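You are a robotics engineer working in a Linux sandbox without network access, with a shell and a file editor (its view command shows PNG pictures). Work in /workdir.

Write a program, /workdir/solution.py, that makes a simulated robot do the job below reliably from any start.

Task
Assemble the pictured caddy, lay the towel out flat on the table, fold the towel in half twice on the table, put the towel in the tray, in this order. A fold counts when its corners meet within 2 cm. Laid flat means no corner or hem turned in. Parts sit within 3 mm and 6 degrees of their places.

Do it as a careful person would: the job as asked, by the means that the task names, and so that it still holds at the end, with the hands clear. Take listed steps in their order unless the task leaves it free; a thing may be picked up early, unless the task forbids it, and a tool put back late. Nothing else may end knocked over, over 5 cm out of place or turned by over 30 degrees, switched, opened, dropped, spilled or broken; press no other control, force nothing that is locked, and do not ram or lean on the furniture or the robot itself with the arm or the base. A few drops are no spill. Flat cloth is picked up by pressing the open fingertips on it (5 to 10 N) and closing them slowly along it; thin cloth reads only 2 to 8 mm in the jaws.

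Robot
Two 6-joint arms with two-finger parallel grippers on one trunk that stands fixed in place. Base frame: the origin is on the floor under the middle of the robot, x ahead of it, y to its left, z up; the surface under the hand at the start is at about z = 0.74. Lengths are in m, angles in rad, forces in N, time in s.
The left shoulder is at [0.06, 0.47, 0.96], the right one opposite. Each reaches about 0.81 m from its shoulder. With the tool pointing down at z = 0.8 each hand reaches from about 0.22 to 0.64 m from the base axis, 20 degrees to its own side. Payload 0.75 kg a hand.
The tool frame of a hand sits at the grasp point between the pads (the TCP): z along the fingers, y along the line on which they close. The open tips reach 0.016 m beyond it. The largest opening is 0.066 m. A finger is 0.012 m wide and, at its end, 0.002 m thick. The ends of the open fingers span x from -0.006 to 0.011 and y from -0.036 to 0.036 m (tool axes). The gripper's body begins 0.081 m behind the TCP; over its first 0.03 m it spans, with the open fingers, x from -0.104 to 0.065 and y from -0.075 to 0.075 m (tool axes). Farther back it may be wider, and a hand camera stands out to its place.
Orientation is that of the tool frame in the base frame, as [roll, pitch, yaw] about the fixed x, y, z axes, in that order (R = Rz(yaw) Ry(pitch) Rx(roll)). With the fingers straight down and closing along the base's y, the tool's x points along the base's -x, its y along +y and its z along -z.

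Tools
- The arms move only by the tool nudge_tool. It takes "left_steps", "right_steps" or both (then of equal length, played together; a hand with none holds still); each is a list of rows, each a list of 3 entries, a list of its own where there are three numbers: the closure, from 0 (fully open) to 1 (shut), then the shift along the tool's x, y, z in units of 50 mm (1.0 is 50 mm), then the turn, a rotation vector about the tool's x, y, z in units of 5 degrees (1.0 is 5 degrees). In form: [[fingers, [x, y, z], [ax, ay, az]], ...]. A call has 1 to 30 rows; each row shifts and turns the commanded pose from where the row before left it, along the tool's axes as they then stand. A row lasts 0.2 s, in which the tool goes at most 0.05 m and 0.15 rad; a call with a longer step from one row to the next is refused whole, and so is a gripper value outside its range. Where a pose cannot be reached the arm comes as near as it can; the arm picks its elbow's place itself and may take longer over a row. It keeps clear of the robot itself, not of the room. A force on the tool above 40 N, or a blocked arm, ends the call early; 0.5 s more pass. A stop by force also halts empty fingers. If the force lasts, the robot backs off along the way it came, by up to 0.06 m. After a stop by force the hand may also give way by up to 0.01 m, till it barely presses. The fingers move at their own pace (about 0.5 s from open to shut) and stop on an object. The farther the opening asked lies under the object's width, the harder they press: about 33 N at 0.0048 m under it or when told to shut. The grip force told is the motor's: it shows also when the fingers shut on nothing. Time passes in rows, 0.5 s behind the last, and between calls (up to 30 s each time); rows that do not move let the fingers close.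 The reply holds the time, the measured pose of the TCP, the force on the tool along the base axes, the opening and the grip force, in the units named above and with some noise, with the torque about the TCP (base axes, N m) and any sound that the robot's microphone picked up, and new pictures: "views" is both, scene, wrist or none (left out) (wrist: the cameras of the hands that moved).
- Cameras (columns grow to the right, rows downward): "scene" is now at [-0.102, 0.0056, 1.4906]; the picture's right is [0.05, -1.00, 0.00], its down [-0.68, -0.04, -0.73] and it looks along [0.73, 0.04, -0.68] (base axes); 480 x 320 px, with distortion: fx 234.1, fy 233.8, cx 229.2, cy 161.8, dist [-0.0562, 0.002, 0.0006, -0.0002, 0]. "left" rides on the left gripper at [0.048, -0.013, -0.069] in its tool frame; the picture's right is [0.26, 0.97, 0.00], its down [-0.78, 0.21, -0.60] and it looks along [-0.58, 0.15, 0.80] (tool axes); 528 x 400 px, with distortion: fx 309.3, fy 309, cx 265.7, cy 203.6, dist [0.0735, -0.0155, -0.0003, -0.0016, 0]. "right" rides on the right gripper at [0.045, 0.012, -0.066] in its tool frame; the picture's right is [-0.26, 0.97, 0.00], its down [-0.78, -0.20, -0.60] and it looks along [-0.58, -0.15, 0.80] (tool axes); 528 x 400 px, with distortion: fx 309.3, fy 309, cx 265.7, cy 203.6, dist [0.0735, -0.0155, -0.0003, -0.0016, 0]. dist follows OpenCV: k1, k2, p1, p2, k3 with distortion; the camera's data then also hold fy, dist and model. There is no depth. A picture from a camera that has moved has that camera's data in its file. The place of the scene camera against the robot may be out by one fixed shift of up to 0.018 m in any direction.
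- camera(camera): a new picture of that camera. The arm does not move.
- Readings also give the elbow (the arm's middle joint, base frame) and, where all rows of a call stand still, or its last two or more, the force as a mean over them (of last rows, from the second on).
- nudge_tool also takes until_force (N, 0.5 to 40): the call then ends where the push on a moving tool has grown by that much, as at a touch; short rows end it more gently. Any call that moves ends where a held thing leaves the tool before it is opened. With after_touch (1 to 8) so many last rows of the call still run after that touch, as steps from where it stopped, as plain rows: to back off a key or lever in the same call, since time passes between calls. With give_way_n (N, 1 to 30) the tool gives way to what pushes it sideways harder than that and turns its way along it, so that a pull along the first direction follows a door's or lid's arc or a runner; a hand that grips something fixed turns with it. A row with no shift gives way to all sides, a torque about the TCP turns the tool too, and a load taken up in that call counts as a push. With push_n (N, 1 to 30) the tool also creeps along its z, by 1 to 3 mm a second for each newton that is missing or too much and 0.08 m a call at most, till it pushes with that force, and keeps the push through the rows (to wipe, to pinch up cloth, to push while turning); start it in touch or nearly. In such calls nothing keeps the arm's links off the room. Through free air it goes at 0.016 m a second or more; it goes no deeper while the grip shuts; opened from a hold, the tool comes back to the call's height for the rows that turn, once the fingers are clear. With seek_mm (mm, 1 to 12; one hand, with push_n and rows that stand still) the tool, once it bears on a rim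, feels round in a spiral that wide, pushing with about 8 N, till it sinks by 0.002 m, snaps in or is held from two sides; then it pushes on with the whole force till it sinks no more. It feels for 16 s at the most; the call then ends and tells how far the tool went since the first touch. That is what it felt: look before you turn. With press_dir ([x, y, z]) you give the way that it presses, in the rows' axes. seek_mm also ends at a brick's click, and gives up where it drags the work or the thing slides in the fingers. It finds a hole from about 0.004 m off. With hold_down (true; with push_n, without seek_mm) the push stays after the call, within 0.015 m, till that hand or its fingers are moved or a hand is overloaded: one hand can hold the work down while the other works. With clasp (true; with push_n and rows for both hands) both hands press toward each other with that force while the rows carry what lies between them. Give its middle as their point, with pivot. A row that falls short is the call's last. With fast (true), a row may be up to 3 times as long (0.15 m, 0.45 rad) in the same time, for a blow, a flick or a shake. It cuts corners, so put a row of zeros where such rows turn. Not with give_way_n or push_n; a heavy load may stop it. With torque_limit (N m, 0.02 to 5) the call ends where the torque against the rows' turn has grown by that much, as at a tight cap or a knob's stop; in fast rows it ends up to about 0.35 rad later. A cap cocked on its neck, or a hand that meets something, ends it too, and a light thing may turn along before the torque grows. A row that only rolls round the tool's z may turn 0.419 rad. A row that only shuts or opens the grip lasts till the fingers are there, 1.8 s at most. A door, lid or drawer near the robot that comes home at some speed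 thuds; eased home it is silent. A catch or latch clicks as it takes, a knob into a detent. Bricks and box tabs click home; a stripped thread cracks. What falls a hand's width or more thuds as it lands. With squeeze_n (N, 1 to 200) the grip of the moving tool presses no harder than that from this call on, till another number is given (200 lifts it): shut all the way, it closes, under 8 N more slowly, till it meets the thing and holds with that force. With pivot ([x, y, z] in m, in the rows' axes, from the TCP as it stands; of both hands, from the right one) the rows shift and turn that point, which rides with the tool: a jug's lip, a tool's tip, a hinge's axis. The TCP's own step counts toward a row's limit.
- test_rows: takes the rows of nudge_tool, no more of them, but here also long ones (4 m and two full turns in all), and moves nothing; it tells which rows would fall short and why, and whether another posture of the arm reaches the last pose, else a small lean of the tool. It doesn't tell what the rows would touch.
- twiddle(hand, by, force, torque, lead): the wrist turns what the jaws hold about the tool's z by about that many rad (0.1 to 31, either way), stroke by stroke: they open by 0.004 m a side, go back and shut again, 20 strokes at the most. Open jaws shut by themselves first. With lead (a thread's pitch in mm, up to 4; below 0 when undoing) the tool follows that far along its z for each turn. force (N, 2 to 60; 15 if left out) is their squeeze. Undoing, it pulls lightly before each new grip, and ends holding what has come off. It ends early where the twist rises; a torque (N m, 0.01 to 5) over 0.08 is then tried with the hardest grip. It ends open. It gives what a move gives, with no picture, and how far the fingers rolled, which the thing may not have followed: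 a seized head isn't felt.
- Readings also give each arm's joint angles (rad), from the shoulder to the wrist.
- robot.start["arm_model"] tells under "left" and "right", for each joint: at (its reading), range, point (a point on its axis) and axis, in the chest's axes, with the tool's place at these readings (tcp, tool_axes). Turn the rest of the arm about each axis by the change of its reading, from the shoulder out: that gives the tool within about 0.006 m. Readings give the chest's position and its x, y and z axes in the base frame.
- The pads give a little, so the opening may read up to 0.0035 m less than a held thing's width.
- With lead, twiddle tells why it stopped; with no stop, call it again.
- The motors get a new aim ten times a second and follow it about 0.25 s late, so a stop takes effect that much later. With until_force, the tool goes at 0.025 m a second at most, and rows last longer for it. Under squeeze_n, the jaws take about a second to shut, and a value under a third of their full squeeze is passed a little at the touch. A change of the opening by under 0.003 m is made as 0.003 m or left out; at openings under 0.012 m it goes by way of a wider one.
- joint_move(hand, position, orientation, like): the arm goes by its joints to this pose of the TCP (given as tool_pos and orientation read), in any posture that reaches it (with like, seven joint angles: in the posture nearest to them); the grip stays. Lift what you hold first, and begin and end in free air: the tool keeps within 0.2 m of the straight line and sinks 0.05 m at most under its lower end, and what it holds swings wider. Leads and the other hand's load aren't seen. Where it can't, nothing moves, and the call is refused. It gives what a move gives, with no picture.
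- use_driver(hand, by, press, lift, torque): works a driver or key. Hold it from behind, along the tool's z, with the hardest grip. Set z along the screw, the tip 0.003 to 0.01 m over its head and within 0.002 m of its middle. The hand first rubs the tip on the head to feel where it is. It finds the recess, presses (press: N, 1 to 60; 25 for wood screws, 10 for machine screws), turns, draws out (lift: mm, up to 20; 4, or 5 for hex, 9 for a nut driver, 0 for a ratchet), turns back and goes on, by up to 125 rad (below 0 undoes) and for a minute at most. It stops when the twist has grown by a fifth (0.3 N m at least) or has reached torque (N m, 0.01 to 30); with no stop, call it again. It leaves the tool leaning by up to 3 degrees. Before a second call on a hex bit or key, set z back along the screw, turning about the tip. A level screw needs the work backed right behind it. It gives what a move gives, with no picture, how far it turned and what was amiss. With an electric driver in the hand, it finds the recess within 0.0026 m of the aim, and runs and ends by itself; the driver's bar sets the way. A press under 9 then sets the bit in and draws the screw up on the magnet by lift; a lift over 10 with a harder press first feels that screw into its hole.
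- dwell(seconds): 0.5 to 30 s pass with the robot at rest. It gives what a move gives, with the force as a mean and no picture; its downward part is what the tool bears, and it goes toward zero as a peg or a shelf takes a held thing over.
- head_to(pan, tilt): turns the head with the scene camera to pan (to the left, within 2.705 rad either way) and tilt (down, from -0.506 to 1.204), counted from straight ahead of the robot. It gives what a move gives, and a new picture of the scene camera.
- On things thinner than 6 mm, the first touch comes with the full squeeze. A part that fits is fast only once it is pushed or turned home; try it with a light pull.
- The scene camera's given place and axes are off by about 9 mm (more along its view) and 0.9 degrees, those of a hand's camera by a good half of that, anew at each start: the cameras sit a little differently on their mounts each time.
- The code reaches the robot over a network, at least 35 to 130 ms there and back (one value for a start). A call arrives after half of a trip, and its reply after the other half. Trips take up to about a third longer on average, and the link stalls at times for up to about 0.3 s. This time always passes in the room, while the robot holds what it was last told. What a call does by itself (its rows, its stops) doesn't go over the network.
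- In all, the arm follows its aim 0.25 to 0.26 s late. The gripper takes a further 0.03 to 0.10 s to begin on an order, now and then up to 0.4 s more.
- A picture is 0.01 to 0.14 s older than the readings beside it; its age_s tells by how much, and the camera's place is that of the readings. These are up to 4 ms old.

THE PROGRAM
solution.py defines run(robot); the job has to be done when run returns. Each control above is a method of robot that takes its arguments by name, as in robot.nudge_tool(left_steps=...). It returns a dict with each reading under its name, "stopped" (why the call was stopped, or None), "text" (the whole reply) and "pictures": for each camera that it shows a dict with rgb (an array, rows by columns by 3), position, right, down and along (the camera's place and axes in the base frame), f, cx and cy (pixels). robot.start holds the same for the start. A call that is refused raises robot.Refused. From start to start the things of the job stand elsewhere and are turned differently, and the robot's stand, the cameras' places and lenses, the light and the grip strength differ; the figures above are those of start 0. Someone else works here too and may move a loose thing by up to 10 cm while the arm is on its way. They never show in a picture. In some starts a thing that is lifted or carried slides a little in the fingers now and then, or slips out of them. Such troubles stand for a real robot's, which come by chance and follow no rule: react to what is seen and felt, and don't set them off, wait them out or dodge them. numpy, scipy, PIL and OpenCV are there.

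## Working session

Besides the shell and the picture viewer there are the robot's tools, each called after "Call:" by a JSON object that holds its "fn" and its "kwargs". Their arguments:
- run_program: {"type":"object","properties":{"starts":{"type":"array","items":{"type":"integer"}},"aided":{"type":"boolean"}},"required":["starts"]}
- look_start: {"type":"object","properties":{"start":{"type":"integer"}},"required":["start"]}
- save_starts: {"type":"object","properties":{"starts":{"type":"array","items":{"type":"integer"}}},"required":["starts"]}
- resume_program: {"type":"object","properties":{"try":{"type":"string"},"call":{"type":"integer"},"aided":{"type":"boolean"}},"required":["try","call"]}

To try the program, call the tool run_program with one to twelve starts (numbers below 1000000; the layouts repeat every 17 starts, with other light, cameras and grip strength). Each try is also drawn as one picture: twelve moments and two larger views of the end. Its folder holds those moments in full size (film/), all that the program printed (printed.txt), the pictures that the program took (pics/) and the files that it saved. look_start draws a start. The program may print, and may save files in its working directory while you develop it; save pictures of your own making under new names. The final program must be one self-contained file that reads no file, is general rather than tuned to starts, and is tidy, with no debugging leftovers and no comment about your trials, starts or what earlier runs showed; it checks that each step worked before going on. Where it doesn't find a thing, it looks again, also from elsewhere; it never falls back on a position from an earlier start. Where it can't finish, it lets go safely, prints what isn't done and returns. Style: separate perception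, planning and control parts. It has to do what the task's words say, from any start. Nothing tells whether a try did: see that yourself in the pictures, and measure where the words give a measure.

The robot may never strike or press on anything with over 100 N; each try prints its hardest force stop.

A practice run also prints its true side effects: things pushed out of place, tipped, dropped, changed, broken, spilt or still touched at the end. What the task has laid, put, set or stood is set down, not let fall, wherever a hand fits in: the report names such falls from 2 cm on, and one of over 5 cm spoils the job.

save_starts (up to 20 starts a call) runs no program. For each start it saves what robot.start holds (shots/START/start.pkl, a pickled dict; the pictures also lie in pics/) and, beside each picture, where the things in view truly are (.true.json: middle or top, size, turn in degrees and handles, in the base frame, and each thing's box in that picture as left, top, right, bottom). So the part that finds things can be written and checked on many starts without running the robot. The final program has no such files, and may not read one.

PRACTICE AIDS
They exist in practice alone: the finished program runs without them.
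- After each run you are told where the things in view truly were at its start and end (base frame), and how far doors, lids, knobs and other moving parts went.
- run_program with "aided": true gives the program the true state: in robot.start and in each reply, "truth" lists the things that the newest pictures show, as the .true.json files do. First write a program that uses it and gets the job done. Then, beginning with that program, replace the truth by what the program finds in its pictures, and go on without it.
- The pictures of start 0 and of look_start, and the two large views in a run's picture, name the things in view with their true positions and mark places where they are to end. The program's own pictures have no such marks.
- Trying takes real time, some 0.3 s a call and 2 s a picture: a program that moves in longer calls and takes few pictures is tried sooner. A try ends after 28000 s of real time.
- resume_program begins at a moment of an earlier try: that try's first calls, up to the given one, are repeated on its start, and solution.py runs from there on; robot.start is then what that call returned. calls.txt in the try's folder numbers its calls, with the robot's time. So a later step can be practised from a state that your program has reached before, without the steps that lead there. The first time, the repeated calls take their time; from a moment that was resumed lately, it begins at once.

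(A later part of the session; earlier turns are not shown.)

```bash
cd /workdir; f(){ grep -v -E '^(Traceback|  File|    |$)|stop #|before wipe|tips \[' runs/050_start$1/notes.txt | sed -e 's/0\././g; s/, /,/g; s/corners//; s/  */ /g' | grep -B$3 -A${4:-0} "$2" | cut -c1-140; echo; }; f 17 'RETRY # 22' 6; f 12 'RETRY # 265' 5;  f 14 'RETRY # 194' 4; f 14 'RETRY # 244' 9; f 16 'RETRY # 86' 4; f 18 'RETRY # 82' 3; f 18 'RETRY # 140' 8; f 15 'RETRY # 61' 12; f 15 'RETRY # 119' 9; f 20 'RETRY # 223' 6; f 24 'RETRY # 124' 4; f 25 'RETRY # 158' 7; f 27 'RETRY # 101' 7
```

```text
variant False Bite(opening=.03,outer=-.006,tilt=.02,sweep=.0,thinnest=.001)
survey # 5 t 8 [[549,221,1],[430,112,12],[527,190,57],[529,413,1]] open .25 top .818
 free [539,433] 83 .3
 pinch # 16 l [30,5] at [537,406] ax 71 lean 0 w .0024 c 3 [-2,-9,-14] []
trail # 21 t 54 [[439,163,1],[326,-64,32],[522,136,70],[597,88,336]] open .22 top 1.106
 tail [95,-36] dist 294 angle 79
RETRY # 22 a place on the towel is out of reach <- lay_flat take_diagonal take_tip tip_pinch edge_pinch pinch_pose

 pinch # 252 r [30,5] at [310,82] ax -176 lean 11 w .0 c 2 [-22,-4,-3] []
 pinch # 258 r [40,12] at [322,82] ax -175 lean 14 w .0024 c 2 [-13,-9,-8] [[45,21,-5]]
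diagonal # 261 t 589 [[523,458,89],[578,219,14],[519,-14,70],[424,92,28]] open .26 top .845
 hem 497 wav 15 [77,117] True area .41
 peak [438,71] 102
RETRY # 265 a place on the towel is out of reach <- lay_flat take_long_hem take_tip tip_pinch edge_pinch pinch_pose

 free [409,520] 98 .4
 pinch # 188 l [30,5] at [419,500] ax 121 lean 0 w .0021 c 2 [-10,-28,9] []
trail # 193 t 419 [[457,31,19],[550,102,2],[609,155,342],[611,77,82]] open .17 top 1.102
 tail [182,-49] dist 233 angle 81
RETRY # 194 a place on the towel is out of reach <- lay_flat take_diagonal take_tip tip_pinch edge_pinch pinch_pose

survey # 203 t 448 [[467,116,1],[373,240,1],[660,300,13],[466,232,2]] open .28 top .785
 free [672,304] 62 1.1
 pinch # 215 l [30,5] at [659,281] ax 67 lean 17 w .0 c 2 [11,30,2] []
 pinch # 223 l [30,5] at [659,296] ax 66 lean 17 w .0 c 2 [8,19,4] []
 pinch # 230 l [40,12] at [655,291] ax 66 lean 14 w .0021 c 2 [-4,16,-10] []
trail # 235 t 520 [[388,41,1],[581,97,24],[648,155,351],[588,77,97]] open .18 top 1.113
 tail [83,25] dist 276 angle 104
 pinch # 241 r [30,5] at [386,63] ax -152 lean 23 w .0018 c 0 [-1,-7,-3] []
diagonal # 244 t 542 [[569,-32,65],[429,139,1],[586,473,84],[385,349,26]] open .45 top .85
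RETRY # 244 the towel did not open along its diagonal <- lay_flat take_long_hem upper_peak

RETRY # 60 a tip of the towel could not be pinched up <- lay_flat take_long_hem take_tip
survey # 69 t 165 [[425,31,11],[459,109,2],[515,167,4],[683,153,1]] open .28 top .795
 free [701,171] 88 1.0
 pinch # 85 l [30,5] at [693,128] ax 42 lean 49 w .0 c 3 [-7,29,-7] []
RETRY # 86 a place on the towel is out of reach <- lay_flat take_diagonal take_tip tip_pinch edge_pinch pinch_pose

survey # 81 t 188 [[490,0,1],[502,78,2],[545,448,19],[453,442,24]] open .49 top .779
 hem 450 wav 25 [105,95] False area .53
 hem 450 wav 25 [105,95] False area .53
RETRY # 82 a place on the towel is out of reach <- lay_flat take_side side_pinch edge_pinch pinch_pose

 pinch # 105 l [30,5] at [502,20] ax 66 lean 20 w .0 c 0 [-15,-32,-9] [[-4,45,-8]]
 pinch # 112 l [30,5] at [497,14] ax 60 lean 20 w .0022 c 0 [3,-3,1] [[-3,47,-6]]
trail # 117 t 280 [[636,153,352],[634,183,75],[316,130,1],[534,176,7]] open .19 top 1.103
 tail [25,98] dist 315 angle 44
 pinch # 123 r [30,5] at [333,135] ax -159 lean 34 w .0 c 2 [-23,-11,-1] []
 pinch # 129 r [30,5] at [335,124] ax -153 lean 37 w .0 c 2 [-18,-5,0] []
 pinch # 137 r [40,12] at [354,125] ax -171 lean 34 w .0022 c 2 [-10,-15,-1] []
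diagonal # 140 t 328 [[570,470,90],[433,310,21],[581,-21,73],[435,145,4]] open .43 top .838
RETRY # 140 the towel did not open along its diagonal <- lay_flat take_long_hem upper_peak

variant False Bite(opening=.03,outer=-.006,tilt=.02,sweep=.0,thinnest=.001)
survey # 5 t 8 [[445,93,4],[321,89,1],[432,140,28],[526,297,1]] open .24 top .802
 free [470,342] 92 .7
 pinch # 16 l [30,5] at [452,325] ax 121 lean 0 w .002 c 3 [77,-17,-17] []
trail # 21 t 58 [[415,-127,1],[410,1,12],[577,-1,153],[597,68,326]] open .19 top 1.112
survey # 27 t 75 [[294,19,12],[368,99,1],[441,112,4],[613,156,3]] open .28 top .815
 pinch # 33 l [30,5] at [288,151] ax -19 lean 0 w .0018 c 1 [60,-58,-15] []
trail # 38 t 105 [[571,4,34],[547,-51,318],[546,24,1],[377,-34,5]] open .13 top 1.114
survey # 44 t 122 [[380,86,1],[580,114,1],[446,154,1],[215,85,-15]] open .28 top .807
 pinch # 50 l [30,5] at [259,100] ax 48 lean 0 w .0018 c 3 [-52,-21,-27] []
trail # 55 t 152 [[486,2,1],[480,-47,1],[634,70,135],[553,38,262]] open .17 top 1.101
survey # 61 t 169 [[348,104,1],[357,79,1],[460,177,15],[520,178,23]] open .27 top .801
RETRY # 61 no corner of the towel was caught <- lay_flat take_diagonal

trail # 81 t 223 [[549,99,254],[538,-52,201],[454,-21,1],[486,-60,5]] open .15 top 1.098
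survey # 87 t 241 [[505,203,32],[513,85,1],[318,115,1],[343,94,1]] open .26 top .802
 pinch # 93 l [30,5] at [277,72] ax 7 lean 0 w .0014 c 2 [27,50,-16] []
trail # 98 t 270 [[357,-29,1],[405,56,1],[610,-10,289],[577,-12,173]] open .23 top 1.099
 tail [131,83] dist 212 angle 99
 pinch # 108 r [30,5] at [369,-30] ax 171 lean 0 w .0 c 0 [-6,4,-14] []
 pinch # 116 r [30,5] at [368,-38] ax 179 lean 0 w .002 c 0 [-15,3,-13] []
diagonal # 119 t 312 [[506,-156,74],[356,-12,1],[567,316,27],[522,174,14]] open .38 top .851
 hem 408 wav 29 [170,133] False area .63
RETRY # 119 the towel did not open along its diagonal <- lay_flat take_long_hem upper_peak

 free [323,569] 91 .7
 pinch # 203 l [30,5] at [339,551] ax 135 lean 0 w .0 c 2 [-16,17,-12] []
 pinch # 210 l [30,5] at [336,554] ax 140 lean 0 w .0 c 2 [-22,22,-12] []
 pinch # 217 l [40,12] at [334,553] ax 136 lean 0 w .002 c 2 [2,13,-12] []
trail # 222 t 511 [[348,76,13],[498,161,6],[609,204,357],[562,156,79]] open .21 top 1.112
 tail [86,0] dist 281 angle 101
RETRY # 223 a place on the towel is out of reach <- lay_flat take_diagonal take_tip tip_pinch edge_pinch pinch_pose

 hem 471 wav 15 [91,125] False area .81
 hem 471 wav 15 [91,125] False area .81
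 pinch # 118 l [30,5] at [357,440] ax 2 lean 0 w .0 c 2 [-20,17,-19] []
 pinch # 119 r [30,5] at [379,0] ax -178 lean 0 w .0 c 1 [-5,15,-20] []
RETRY # 124 a move ended early: stopped in row 11 (left hand): the force on the tool passed its limit at 42 N (the readings are from after t

 free [633,317] 64 .5
 pinch # 140 l [30,5] at [607,309] ax 2 lean 0 w .0024 c 0 [-18,-38,19] []
trail # 145 t 373 [[560,133,377],[584,131,59],[372,137,1],[526,125,1]] open .14 top 1.119
 tail [129,96] dist 210 angle 102
 pinch # 155 r [30,5] at [394,146] ax 169 lean 40 w .0022 c 2 [-2,-16,1] []
diagonal # 158 t 402 [[512,438,112],[615,249,38],[532,-15,106],[553,145,1]] open .2 top .852
 hem 494 wav 51 [129,127] False area .32
RETRY # 158 the towel did not open along its diagonal <- lay_flat take_long_hem upper_peak

RETRY # 69 a tip of the towel could not be pinched up <- lay_flat take_diagonal take_tip
survey # 73 t 170 [[354,302,1],[591,259,10],[444,227,2],[404,213,1]] open .28 top .788
 free [501,122] 91 .3
 pinch # 86 l [30,5] at [493,142] ax 107 lean 0 w .0021 c 2 [-48,81,-10] []
trail # 91 t 224 [[456,105,4],[497,82,1],[582,193,216],[606,152,238]] open .14 top 1.112
 tail [139,7] dist 233 angle 82
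 pinch # 99 r [30,5] at [449,37] ax -164 lean 26 w .0019 c 0 [3,68,-7] []
RETRY # 101 a move ended early: stopped in row 8 (right hand): the force on the tool passed its limit at 40 N (the readings are from after t
```

```bash
cd /workdir; wc -l src/*; cat src/42_cloth.py
```

```text
    26 src/00_head.py
   170 src/10_geometry.py
   418 src/20_fit.py
   146 src/22_things.py
   134 src/23_parts.py
   235 src/24_cloth.py
   162 src/30_planning.py
    31 src/32_lane.py
   148 src/34_grasps.py
   252 src/40_control.py
   124 src/42_cloth.py
    91 src/50_task.py
   261 src/52_caddy.py
   499 src/54_towel.py
  2697 total
# ======================================================================================
# Control: handling cloth
# ======================================================================================

PINCH_FORCE = 7.0
WIPE = 0.025            # how far the fingers wipe over an edge that they let go of
FRICTION_READING = 4.5  # what the joints' friction adds to the reading of a downward push

# How a pinch at an edge is made: the opening, how far the outer finger stands on the cloth, the tilt
# that lowers that finger, the way that the hand goes as it shuts, and the least that the jaws then read.
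Bite = collections.namedtuple("Bite", "opening outer tilt sweep thinnest")
PLEAT = Bite(0.03, 0.005, 0.0, 0.0, 0.001)
DEEP_PLEAT = Bite(0.04, 0.012, 0.0, 0.0, 0.001)
ONE_EDGE = Bite(0.03, -0.006, 0.02, 0.0, 0.001)
TWO_EDGES = Bite(0.032, -0.006, 0.1, 0.024, 0.001)
FOUR_EDGES = Bite(0.04, -0.006, 0.16, 0.028, 0.0035)


def press_down(rig, poses, opening, force=PINCH_FORCE):
    """Sets the fingers of some arms down at their poses, till each bears on the table with a force."""
    motions = []
    for arm, tool in poses.items():
        motion = arm.plan().line(shifted(tool, 0.025 * UP), opening=opening).line(shifted(tool, 0.002 * UP), 0.04)
        motions.append(motion.wait(1, press=force + 3).wait(1))
    for _ in range(4):
        rig.play(*motions)
        readings = {motion.arm: motion.arm.read("mean force") for motion in motions}
        missing = {arm: force + FRICTION_READING - push[2] for arm, push in readings.items() if length(push) < 20}
        motions = [arm.plan().wait(1, press=arm.press + 0.7 * lack).wait(1) for arm, lack in missing.items() if lack > 1.5]
        if not motions:
            return


def sweeping(arm, tool, opening, press):
    """A motion that shuts the fingers of a tilted hand so that the higher one stays where it presses
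    on the cloth, while the lower one sweeps over the table and turns the edge up against it."""
    side, tilt = np.sign(tool[2, 1]), abs(tool[2, 1])
    arm.opening = width = arm.width
    start, motion = arm.tool, arm.plan().wait(1, press=press)
    pivot, axis = apply(start, [0, side * width / 2, FINGER_TIP]), unit(np.cross(side * tool[:3, 1], UP))
    for gap in np.linspace(width, 0, int(width / 0.005) + 2)[1:]:
        more = tilt * opening * (1 / max(gap, opening / 2) - 1 / max(width, opening / 2))
        rotation = turn(more * axis) @ start[:3, :3]
        motion.line(pose(rotation, pivot - rotation @ [0, side * gap / 2, FINGER_TIP]), rows=1, opening=gap)
    return motion


def pinch(rig, poses, bite):
    """Presses the open fingers of some arms down astride an edge of the cloth, shuts them slowly
    and eases off. Cloth that slides on the fingers meanwhile ends a call, which is then taken up again."""
    opening, sweep = bite.opening, bite.sweep
    press_down(rig, poses, opening)
    presses = {arm: arm.press for arm in poses}
    for _ in range(4 if sweep else 0):
        with contextlib.suppress(Stopped):
            if sweeps := [sweeping(arm, tool, opening, presses[arm]) for arm, tool in poses.items() if arm.width > 0.012]:
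                rig.play(*sweeps)
            break
    rig.grip(list(poses), 0.0, 1 if sweep else 4)
    lifted = {arm: shifted(arm.tool, 0.012 * UP) for arm in poses}
    for _ in range(2):
        with contextlib.suppress(Stopped):
            return rig.play(*[arm.plan().wait(1, press=0).line(tool, 0.06) for arm, tool in lifted.items()])


def carry(rig, routes, speed=0.15, rotations=None, rows=None, **options):
    """Takes the fingertips of some arms through their routes' places, in step. `rotations` lists
    for an arm the tool's rotation at each place, and `rows` the length of each leg. Fails if cloth
    is lost on the way."""
    motions, holding = [arm.plan() for arm in routes], [arm for arm in routes if arm.holds]
    for leg, places in enumerate(zip(*routes.values())):
        wanted = [rotations[arm][leg] if rotations else pointing_down(upright_yaw(arm.tool)) for arm in routes]
        seconds = max(max(length(place - fingertips(motion.tool)) / speed, motion.turn_to(place, rotation) / 0.7)
                      for motion, place, rotation in zip(motions, places, wanted))
        for motion, place, rotation in zip(motions, places, wanted):
            motion.carry(place, rows[leg] if rows else int(seconds / ROW_TIME) + 1, rotation)
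    views = rig.play(*motions, **options)
    if not all(arm.holds for arm in holding):
        raise Failure("the towel slipped out of the fingers")
    return views


def release(rig, arms, opening=0.03):
    """Opens the fingers and draws them up."""
    rig.grip(arms, opening, 1)
    shift_hands(rig, arms, 0.06 * UP)


def shift_hands(rig, arms, shift, speed=0.15):
    carry(rig, {arm: [arm.tips + shift] for arm in arms}, speed, {arm: [arm.tool[:3, :3]] for arm in arms})


def wiping(arm, way, level):
    """A motion that wipes by some way just above a level, pats that and leaves it."""
    start, rotation = point(arm.tips, level + 0.005), arm.tool[:3, :3]
    motion = arm.plan().carry(start, 1, rotation).carry(start + way, 3, rotation).shift(-0.004 * UP, rows=1)
    return motion.wait(1, press=4).wait(1).wait(1, press=0).carry(start + way / 2 + 0.05 * UP, 2, rotation)


def smooth_out(rig, arms, outward, level):
    """Lets go of an edge so that the fingers lay down what has stood up between them."""
    rig.grip(arms, 0.014, 1)
    motions = [next((wiping(arm, way * outward, level) for way in (WIPE, 0.018, 0.01, 0.0) if feasible(wiping, arm, way * outward, level)),
                    arm.plan().carry(arm.tips + 0.05 * UP, 2, arm.tool[:3, :3])) for arm in arms]
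    with contextlib.suppress(Stopped):
        rig.play(*motions)


def drag(rig, paths, rotations):
    """Slides cloth over what it lies on, with the shut fingers of some arms pressed on it.
    The paths list a place for each row."""
    starts = {arm: arm.model.tool(arm.plan().reach(path[0], rotations[arm])) for arm, path in paths.items()}
    rig.play(*[arm.plan().goto(shifted(tool, 0.05 * UP), opening=0.0) for arm, tool in starts.items()])
    press_down(rig, starts, 0.0, 4.0)
    motions = []
    for arm, path in paths.items():
        motion, sunk = arm.plan(), arm.tips[2] - path[0][2]
        for place in path[1:]:
            joints = reaching(arm.model, place + sunk * UP, rotations[arm], motion.steps[-1][0])
            motion.add([motion.steps[-1][0] if joints is None else joints])
        motions.append(motion.wait(1, press=0))
    rig.play(*motions)
    release(rig, list(paths), 0.0)
    rig.grip(list(paths), OPENING, 1)
```

```bash
cd /workdir; sed -n 1,420p src/54_towel.py
```

```text
# ======================================================================================
# The task: the towel
# ======================================================================================

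ROUNDS = 30
INSET = 0.017  # how far from its end a hem is pinched
HANG = 0.3     # how far the towel hangs down from a long hem

# The yaws of the left and the right hand on a hem, by the way that their cameras face. A hand is
# slimmer on its camera's side: it can lean farther that way, and come nearer to the other hand.
OUTWARD, RIGHTWARD, LEFTWARD = (-np.pi / 2, np.pi / 2), (np.pi / 2, np.pi / 2), (-np.pi / 2, -np.pi / 2)


def apart(span, facing):
    """How far each hand leans away from the other if their fingers are this near to each other."""
    lean = float(np.clip(10 * (0.195 - span), 0, 0.55))
    return lean * (facing == LEFTWARD), lean * (facing == RIGHTWARD)


def report(failure):
    print("trying again:", failure)


class TowelHands:
    """The ways in which the two hands look at the towel, take it, carry it and let it go."""

    def __init__(self, place):
        self.place, self.rig = place, place.rig
        self.arms = self.left, self.right = place.rig.left, place.rig.right
        self.lane = Lane(place.near_edge, place.left_edge, place.tray)
        self.facing = OUTWARD

    @property
    def span(self):
        return length(self.left.tips - self.right.tips)

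    def outline(self):
        return Outline([self.rig.look()], self.lane.chart, self.place)

    def survey(self):
        """Takes the arms out of the way and looks at the towel and the tray."""
        self.place.rest(*self.arms)
        view = self.rig.look()
        self.place.follow_tray(view)
        self.lane = Lane(self.place.near_edge, self.place.left_edge, self.place.tray)
        return Outline([view], self.lane.chart, self.place)

    def close_up(self, view, place):
        return Outline([view], Chart(place - 0.12, place + 0.12, 0.001), self.place)

    def look_closely(self, poses):
        """Outlines that some hands see from just behind their poses."""
        motions = [arm.plan().swing(backed_off(arm.model, tool, 0.12), 0.25, opening=OPENING) for arm, tool in poses.items()]
        return [self.close_up(view, fingertips(tool)) for view, tool in zip(self.rig.play(*motions, look=True), poses.values())]

    def edge_pinch(self, arm, outline, inner, axis, widest, bite, **limits):
        """The pose for a bite at the cloth's edge, on a line through `inner`."""
        options = []
        for cost, way in swerves(axis, widest):
            fingers = outline.border(inner, way) + np.outer([bite.outer, bite.outer + bite.opening], heading(way)[:2])
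            if self.place.bare(fingers, 0.018).all():
                options.append((cost, fingers.mean(0), way))
        return pinch_pose(arm.model, options, TABLE + 0.0007, bite.tilt, bite.sweep, **limits)

    def tip_pinch(self, arm, tip, outline, bite=PLEAT):
        return self.edge_pinch(arm, outline, tip.inside(0.024), tip.inward, 1.5, bite)

    def take_tip(self, arm, tip, outline):
        """Pinches up a tip of the towel."""
        for bite in (PLEAT, PLEAT, DEEP_PLEAT):
            outline, = self.look_closely({arm: self.tip_pinch(arm, tip, outline)})
            tip = outline.tip_toward(tip.inward + np.pi, tip.place, 0.05)
            pinch(self.rig, {arm: self.tip_pinch(arm, tip, outline, bite)}, bite)
            if arm.holds:
                return
        raise Failure("a tip of the towel could not be pinched up")

    def side_pinch(self, arm, outline, corners, bite):
        """The pose for a bite at this arm's end of the side between a left and a right corner."""
        index, yaw = self.arms.index(arm), bearing(corners[0] - corners[1]) - np.pi / 2
        inset = INSET + 0.008 * (bite.sweep > 0 and arm is self.right)
        inner = corners[index] + INSET * heading(yaw)[:2] + inset * unit(corners[1 - index] - corners[index])
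        lean = apart(length(corners[0] - corners[1]) - 2 * INSET, self.facing)[index]
        return self.edge_pinch(arm, outline, inner, yaw, 0.6, bite, like=yaw + self.facing[index], least_lean=lean or -0.75)

    def slide_corner(self, arm, corner):
        """Slides the near corner that an arm cannot take toward a place where it can."""
        ahead, across = self.lane.local(corner)
        widest, inward = (self.lane.width - 0.035, -0.035) if arm is self.left else (max(across - 0.03, 0.0), 0.035)
        shift = np.clip([np.clip(ahead, 0.045, 0.07) - ahead, np.clip(across, 0.0, widest) - across], -0.07, 0.07)
        path = [self.lane.at(*([ahead + 0.035, across + inward] + share * shift), 0.003) for share in np.linspace(0, 1, 5)]
        drag(self.rig, {self.left: path}, {self.left: pointing_down(-0.6)})

    def near_side(self, outline, bite):
        """The near corners of the towel, once both can be taken, and the outline that shows them."""
        for _ in range(4):
            corners = Hem(outline, self.lane.yaw).corners
            awkward = [(arm, corner) for arm, corner in zip(self.arms, corners)
                       if self.lane.local(corner)[0] < 0.014 or not feasible(self.side_pinch, arm, outline, corners, bite)]
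            if not awkward:
                return corners, outline
            self.slide_corner(*awkward[0])
            outline = self.survey()
        raise Failure("the towel's near side did not come within reach")

    def take_side(self, outline, bites, facing=OUTWARD):
        """Pinches up the near side of the towel at both its corners, trying the bites in turn.
        Returns where the corners lay, and how much cloth each hand has taken."""
        self.facing, taken = facing, np.zeros(2)
        corners, outline = self.near_side(outline, bites[0])
        outlines, yaw = dict.fromkeys(self.arms, outline), bearing(corners[0] - corners[1]) - np.pi / 2
        for bite in bites:
            arms = [arm for arm in self.arms if not arm.holds]
            outlines.update(zip(arms, self.look_closely({arm: self.side_pinch(arm, outlines[arm], corners, bite) for arm in arms})))
            for index in map(self.arms.index, arms):
                corners[index] = outlines[self.arms[index]].corner(corners[index], yaw + np.pi, yaw + np.pi * (0.5 - index))
                taken[index] = bite.outer + bite.opening
            pinch(self.rig, {arm: self.side_pinch(arm, outlines[arm], corners, bite) for arm in arms}, bite)
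            missed = [arm for arm in self.arms if arm.width < bite.thinnest]
            if not missed:
                return corners, taken
            smooth_out(self.rig, missed, -heading(yaw), TABLE + 0.002)
        raise Failure("a side of the towel could not be pinched up")

    def along(self, stations, middle, span):
        """Places for both hands at stations (ahead, height) of the lane."""
        return [[self.lane.at(ahead, middle + side * span / 2, height) for side in (1, -1)] for ahead, height in stations]

    def landing(self, pair):
        """The rotations with which the hands set a side down on a pair of places, with level fingertips."""
        yaws, rotations = bearing(pair[0] - pair[1]) - np.pi / 2 + np.array(self.facing), {}
        for arm, place, yaw, lean in zip(self.arms, pair, yaws, apart(self.span, self.facing)):
            ways = [(cost, place, way) for cost, way in swerves(yaw + np.pi / 2, 0.7)]
            rotations[arm] = pinch_pose(arm.model, ways, place[2], like=yaw, least_lean=lean or -0.75)[:3, :3]
        return rotations

    def carry_both(self, pairs, speed=0.15, first=None, last=None, **options):
        """Carries a side of the towel through pairs of places for the left and the right hand. The
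        hands' rotations at the first and the last of them may be given."""
        routes, rotations = dict(zip(self.arms, zip(*pairs))), {}
        for arm, facing, lean in zip(self.arms, self.facing, apart(self.span, self.facing)):
            yaws = [bearing(a - b) - np.pi / 2 + facing for a, b in pairs]
            rotations[arm] = [pointing_down(yaw, lean, yaw) for yaw in yaws]
            for index, given in ((0, first), (-1, last)):
                if given:
                    rotations[arm][index] = given[arm]
        return carry(self.rig, routes, speed, rotations, **options)

    def farthest(self, across, height):
        """How far ahead in the lane the right hand gets."""
        rotation = pointing_down(self.lane.yaw + np.pi / 2)
        for ahead in np.arange(0.34, 0.1, -0.005):
            joints = reaching(self.right.model, self.lane.at(ahead, across, height), rotation)
            if joints is not None and stretch(joints) < 0.593:
                return ahead
        return 0.1

    def lay_down(self, arm):
        """Trails what hangs from one hand onto the lane, so that its tail lies near the robot."""
        stations = ((0.07, 0.2, 0.47), (0.36, 0.26, 0.03)) if arm is self.left else ((0.06, 0.03, 0.55), (0.08, 0.09, 0.05))
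        carry(self.rig, {arm: [point(arm.tips, TABLE + stations[0][2])] + [self.lane.at(*station) for station in stations]})
        release(self.rig, [arm], OPENING)

    def withdraw(self, arms):
        """Opens some hands where they are and takes them away."""
        for arm in arms:
            with contextlib.suppress(Failure):
                release(self.rig, [arm], OPENING)
        with contextlib.suppress(Failure):
            self.place.rest(*arms)

    def let_go(self):
        """Lowers whatever the hands hold onto the free table and takes them away."""
        aloft = [arm for arm in self.arms if arm.holds and arm.tips[2] > TABLE + 0.05]
        self.withdraw([arm for arm in self.arms if arm not in aloft and (arm.opening < OPENING or arm.tips[2] < TABLE + 0.1)])
        with contextlib.suppress(Failure):
            if len(aloft) == 2:
                self.carry_both(self.along([(0.08, 0.36), (0.2, 0.04)], min(self.span / 2 + 0.02, 0.22), min(self.span, 0.4)))
            elif aloft:
                self.lay_down(aloft[0])
        self.withdraw([arm for arm in aloft if arm.opening < OPENING])


class Spreading(TowelHands):
    """Takes the towel from a heap to lying flat, with a long hem near the robot."""

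    def fetch(self, outline):
        """Pinches the towel up wherever a hand gets at it, and lays it down in the lane."""
        places = outline.chart.xy[shrunk(outline.mask, 9)][::20]
        places = places[self.place.bare(places, 0.04) | self.place.in_tray(places, 0.04)]
        for arm in self.arms:
            for place in sorted(places, key=lambda place: length(place - arm.model.shoulder[:2, 3]))[:12]:
                ways = [(0, place, way) for way in (0, np.pi / 2)]
                if feasible(pinch_pose, arm.model, ways, level := TABLE + 0.001 + 0.004 * self.place.in_tray(place)):
                    tool = pinch_pose(arm.model, ways, level)
                    self.rig.play(arm.plan().goto(shifted(tool, 0.04 * UP)))
                    pinch(self.rig, {arm: tool}, DEEP_PLEAT)
                    return self.lay_down(arm)
        raise Failure("the towel is out of reach")

    def free_corner(self, outline):
        """The tip that looks most like a corner of the towel, and the outline that shows it. If
        the towel is spread out, its near corners are the ones to trust."""
        middle, views = point(outline.contour.mean(0), TABLE), [self.rig.look()]
        with contextlib.suppress(Failure):
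            views += self.place.survey(self.left, [middle], middle + [-0.1, -0.05, 0.36], middle + [0.03, 0.08, 0.42], 2)
        outline, spread = Outline(views, self.lane.chart, self.place), outline.area > 0.55 * TOWEL_LENGTH * TOWEL_WIDTH
        tips = sorted(outline.tips(0.04, 2.6), key=lambda tip: abs(tip.angle - np.pi / 2) + 150 * tip.roughness
                      - 15 * length(tip.place - middle[:2]) + 6 * spread * tip.place[0])
        for tip in tips:
            if feasible(self.tip_pinch, self.left, tip, outline):
                return tip, outline
        raise Failure("the towel shows no tip to take it by")

    def trail(self):
        """Hangs the towel from the left hand and trails it over the table, till its tail lies where
        the right hand can take it. Returns the tail and the outline that shows it, or None if the
        towel hangs too short for the hand to hold a corner."""
        arm, lane, way = self.left, self.lane, heading(0.25)
        start, run = lane.at(0.01, 0.04), 0.34
        rotation = pointing_down(bearing(way) - np.pi / 2)
        for _ in range(4):
            carry(self.rig, {arm: [arm.tips + 0.12 * UP]}, 0.2, {arm: [arm.tool[:3, :3]]})
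            self.rig.play(arm.plan().swing(arm.plan().reach(lane.at(0.1, 0.2, 0.58), rotation), 0.25).wait(2))
            carry(self.rig, {arm: [start + 0.58 * UP]}, 0.12, {arm: [rotation]})
            carry(self.rig, {arm: [start + ahead * way + height * UP for ahead, height in ((0.04, 0.54), (0.19, 0.42), (run, 0.35))]})
            outline = self.outline()
            tail = outline.tip_toward(bearing(-way))
            if length(tail.place - arm.tips[:2]) < 0.205:
                return None
            if feasible(self.tip_pinch, self.right, tail, outline):
                return tail, outline
            miss = [0.08, 0.05] - lane.local(tail.place)
            start, run = start + np.clip(miss[1], -0.04, 0.06) * heading(lane.yaw + np.pi / 2), run + np.clip(miss[0], -0.04, 0.06)
        raise Failure("the towel's tail did not come within reach")

    def take_diagonal(self, tip, outline):
        """Takes one corner with the left hand and the opposite one with the right. The lowest
        point of a hanging towel is always a corner."""
        for _ in range(3):
            self.take_tip(self.left, tip, outline)
            if tail := self.trail():
                return self.take_tip(self.right, *tail)
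            self.lay_down(self.left)
            outline = self.survey()
            tip = outline.tip_toward(self.lane.yaw + np.pi)
        raise Failure("no corner of the towel was caught")

    def lay_diagonal(self, middle):
        """Lays the towel down doubled along its diagonal, so that its other two corners lie out as
        peaks. Returns the outline."""
        span, height = 0.48, 0.09
        far = min(0.28, self.farthest(middle - span / 2, height) - 0.03)
        self.carry_both(self.along([(0.12, 0.3), (0.0, 0.31), (0.1, 0.25), (far - 0.07, 0.17), (far, height)], middle, span))
        outline = self.outline()
        lack = 0.035 - self.lane.local(outline.tip_toward(self.lane.yaw + np.pi).place)[0]
        if lack > 0.01:
            self.carry_both(self.along([(far, height + 1.3 * lack), (far, height)], middle, span))
            outline = self.outline()
        return outline

    def upper_peak(self, outline):
        """Of the peaks of the doubled towel, the one that no cloth lies on."""
        hands = self.lane.local((self.left.tips + self.right.tips) / 2)
        peaks = [tip for tip in outline.tips(0.07, 2.2) if np.cos(tip.inward - self.lane.yaw) > 0.4
                 and self.lane.local(tip.place)[0] < hands[0] - 0.07 and abs(self.lane.local(tip.place)[1] - hands[1]) < 0.21]
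        peaks = sorted(sorted(peaks, key=lambda tip: tip.place[0])[:2], key=lambda tip: -tip.place[1])
        if not peaks:
            raise Failure("the towel did not open along its diagonal")
        return peaks[0 if len(peaks) == 1 or uppermost_peak(outline, *peaks) else 1]

    def take_long_hem(self):
        """From the diagonal to a long hem: the hand that is nearer to the upper peak lets go and takes that."""
        self.facing = OUTWARD
        self.carry_both([[self.lane.at(0.2, 0.33, 0.4), self.lane.at(0.06, -0.01, 0.26)]], 0.2)
        middle = np.clip(0.25 - self.lane.frame[1, 3], 0.15, 0.2)
        for shift in (0.0, 0.04):
            outline = self.lay_diagonal(middle - shift)
            hem = Hem(outline, self.lane.yaw)
            if hem.length > 0.42 and self.lane.local(hem.corners.mean(0))[0] < 0.13:
                return
            peak = self.upper_peak(outline)
            arm = min(self.arms, key=lambda arm: length(arm.tips[:2] - peak.place))
            if feasible(self.tip_pinch, arm, peak, outline):
                ahead, across = self.lane.local(arm.tips)
                carry(self.rig, {arm: [self.lane.at(ahead - 0.04, np.clip(across, 0.0, 0.41), 0.03)]})
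                release(self.rig, [arm])
                return self.take_tip(arm, peak, outline)
        raise Failure("the towel's upper peak did not come within reach")

    def hang(self):
        """Lifts the towel by the hem that is held and parts the hands till that is taut. Returns
        the span at which to carry it."""
        span = min(self.span, TOWEL_LENGTH - 2 * INSET - 0.01)
        above = self.along([(0.12, HANG + 0.04)], TOWEL_LENGTH / 2, span)[0]
        lifted = [point(arm.tips + 0.3 * (place - arm.tips), TABLE + 0.16) for arm, place in zip(self.arms, above)]
        self.carry_both([lifted, above], 0.2)
        widest = self.lane.at(0.12, TOWEL_LENGTH / 2 - span / 2 + TOWEL_LENGTH - 0.025, HANG + 0.04)
        with contextlib.suppress(Stopped):
            carry(self.rig, {self.left: [widest]}, 0.025, {self.left: [self.left.tool[:3, :3]]}, until_force=12)
        return max(span, min(self.span - 0.005, TOWEL_LENGTH - 2 * INSET - 0.002))

    def swing_out(self, span, start, way, then):
        """Swings the hanging towel from a station by some way, lands its free hem beyond that and
        goes back to another station."""
        end, height = start + way, HANG + 0.035
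        self.carry_both(self.along([(start, height)], TOWEL_LENGTH / 2, span), 0.12)
        stations = [(start, height), (end, height), (end, height - 0.01), (end - 0.2 * way, height - 0.07), then]
        self.carry_both(self.along(stations, TOWEL_LENGTH / 2, span), rows=(4, 2, 1, 1, 3), fast=True)

    def turn_hem_in(self, span):
        """Lays the hanging towel down so that its free hem lies near the robot."""
        middle = TOWEL_LENGTH / 2
        far = min(0.26, self.farthest(middle - span / 2, 0.05))
        if SWING_IN:
            self.swing_out(span, min(0.3, self.farthest(middle - span / 2, HANG + 0.035)), -0.15, (far - 0.01, 0.14))
            self.carry_both(self.along([(far, 0.14), (far, 0.05)], middle, span))
        else:
            self.carry_both(self.along([(0.04, HANG + 0.06)], middle, span), 0.2)
            self.carry_both(self.along([(0.05, HANG + 0.01), (0.13, 0.25), (far, 0.14), (far, 0.05)], middle, span))
        release(self.rig, self.arms)

    def fling_flat(self, span):
        """Lands the free hem of the hanging towel far away and draws the towel flat toward the robot."""
        middle = TOWEL_LENGTH / 2
        self.swing_out(span, min(0.33, self.farthest(middle - span / 2, HANG + 0.035)) - 0.19, 0.19, (0.2, 0.15))
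        pairs = self.along([(0.095, 0.035), (0.07, 0.005)], middle, span)
        self.carry_both(pairs, 0.12, last=self.landing(pairs[-1]))
        smooth_out(self.rig, self.arms, -heading(self.lane.yaw), TABLE + 0.001)

    def lay_flat(self, anew=False):
        """Works on the towel till it lies flat; returns its outline. A fling smooths all but the hem
        that is held, so a faulty near hem is first turned away from the robot."""
        moves, mishaps = [], 0
        for _ in range(ROUNDS):
            try:
                outline = self.survey()
                if Sheet(outline).flat:
                    return outline
                hem = Hem(outline, self.lane.yaw)
                spread = outline.area > (0.33 if hem.neat else 0.45) * TOWEL_LENGTH * TOWEL_WIDTH and 0.36 < hem.length < 0.51
                if mishaps % 4 == 3 or self.place.in_tray(outline.contour).mean() > 0.3:
                    self.fetch(outline)
                elif anew or not spread or mishaps > 1 or moves.count("turn") == 3 or len(moves) == 7:
                    anew, moves = False, []
                    self.take_diagonal(*self.free_corner(outline))
                    self.take_long_hem()
                    self.turn_hem_in(self.hang())
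                else:
                    moves.append("fling" if hem.neat and moves[-2:] != ["fling"] * 2 else "turn")
                    self.take_side(outline, (PLEAT, PLEAT, DEEP_PLEAT))
                    self.fling_flat(self.hang()) if moves[-1] == "fling" else self.turn_hem_in(self.hang())
                mishaps = 0
            except Failure as failure:
                report(failure)
                self.let_go()
                mishaps += 1
        raise Failure("the towel could not be laid flat")


SWING_IN = True
FIRST_BITE = ONE_EDGE


class Folding(TowelHands):
    """Folds the flat towel twice and puts it in the tray."""

    def fold(self, outline, half, bites, facing, level):
        """Lays the near side on the far one. Lifting the near side first draws the far one to where
        the right hand reaches it."""
        corners, taken = self.take_side(outline, bites, facing)
        tips, width = np.array([arm.tips[:2] for arm in self.arms]), length(corners[0] - corners[1])
        insets = (tips - corners) @ unit(corners[0] - corners[1])
        middle, span = self.lane.local(tips.mean(0))[1], self.span - 0.002
        far = min(0.035 + half, self.farthest(middle - span / 2 + 0.01, 0.007))
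        hands, lift = far - half - 0.02, 1.4 * half - taken.mean()
        self.carry_both(self.along([(hands, 0.4 * lift)], middle, span))
        for _ in range(4):
            self.carry_both(self.along([(hands, lift), (hands, half - 0.04)], middle, span))
            views = [self.rig.look()]
            self.carry_both(self.along([(far - 0.12, 0.075)], middle, span), 0.12)
            guesses = np.array(self.along([(far, 0)], middle, width)[0])[:, :2]
            goals = Outline(views + [self.rig.look()], self.lane.chart, self.place).far_corners(guesses, self.lane.yaw)
            across = unit(goals[0] - goals[1])
            ahead = np.array([across[1], -across[0]])
            goals += np.outer(insets, across) - np.outer(taken, ahead)
            pairs = [[point(goal - back * ahead, level + height) for goal in goals] for back, height in ((0.025, 0.03), (0.0, 0.005))]
            if feasible(self.landing, pairs[-1]) and feasible(self.landing, np.add(pairs[-1], point(0.6 * WIPE * ahead, 0))):
                self.carry_both(pairs, 0.1, last=self.landing(pairs[-1]))
                return smooth_out(self.rig, self.arms, point(ahead, 0), level)
            lift, middle = lift + 0.02, max(middle - 0.015, width / 2 - 0.015)
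        raise Failure("the towel's far side did not come within reach")

    def fold_sheet(self, sheet):
        self.fold(sheet.outline, TOWEL_WIDTH / 2, (FIRST_BITE, FIRST_BITE, PLEAT), OUTWARD, TABLE + 0.002)

    def fold_strip(self, sheet):
        self.fold(sheet.outline, TOWEL_LENGTH / 2, [TWO_EDGES] * 3, RIGHTWARD, TABLE + 0.005)

    def turn_round(self, sheet, spots, goal, rotations, beyond=0.0):
        """Turns the towel on the table clockwise by a quarter turn, with the hands pressed on two
        spots of it (counted from its middle). The right hand goes straight to its goal."""
        start = point(sheet.corners.mean(0), TABLE) + rot_z(sheet.yaw) @ point(spots[1], 0)
        shares = np.linspace(0, 1, 25)
        rights = [start + share * (goal - start) + 0.004 * UP for share in shares]
        yaws = sheet.yaw + shares * (self.lane.yaw - np.pi / 2 - beyond - sheet.yaw)
        levers = [rot_z(yaw) @ point(np.subtract(*spots), 0) for yaw in yaws]
        drag(self.rig, {self.left: np.add(rights, levers), self.right: rights}, dict(zip(self.arms, rotations)))

    def turn_strip(self, sheet):
        """Turns the once folded towel lengthwise. It ends as far ahead as the left hand can take
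        its far end, and as far left as the right hand can fold it."""
        border = next((across for across in np.arange(0.16, 0.0, -0.01) if self.farthest(across + 0.03, 0.007) > 0.255), 0.0)
        spots, rotation = ([-0.015, 0.185], [0.035, -0.19]), pointing_down(-0.6)
        for ahead in np.arange(0.095, 0.04, -0.005):
            goal = self.lane.at(ahead, border + 0.047)
            joints = reaching(self.left.model, goal + rot_z(self.lane.yaw - np.pi / 2) @ point(np.subtract(*spots), 0), rotation)
            if joints is not None and stretch(joints) < 0.596:
                break
        self.turn_round(sheet, spots, goal, (rotation, pointing_down(1.3)))
```

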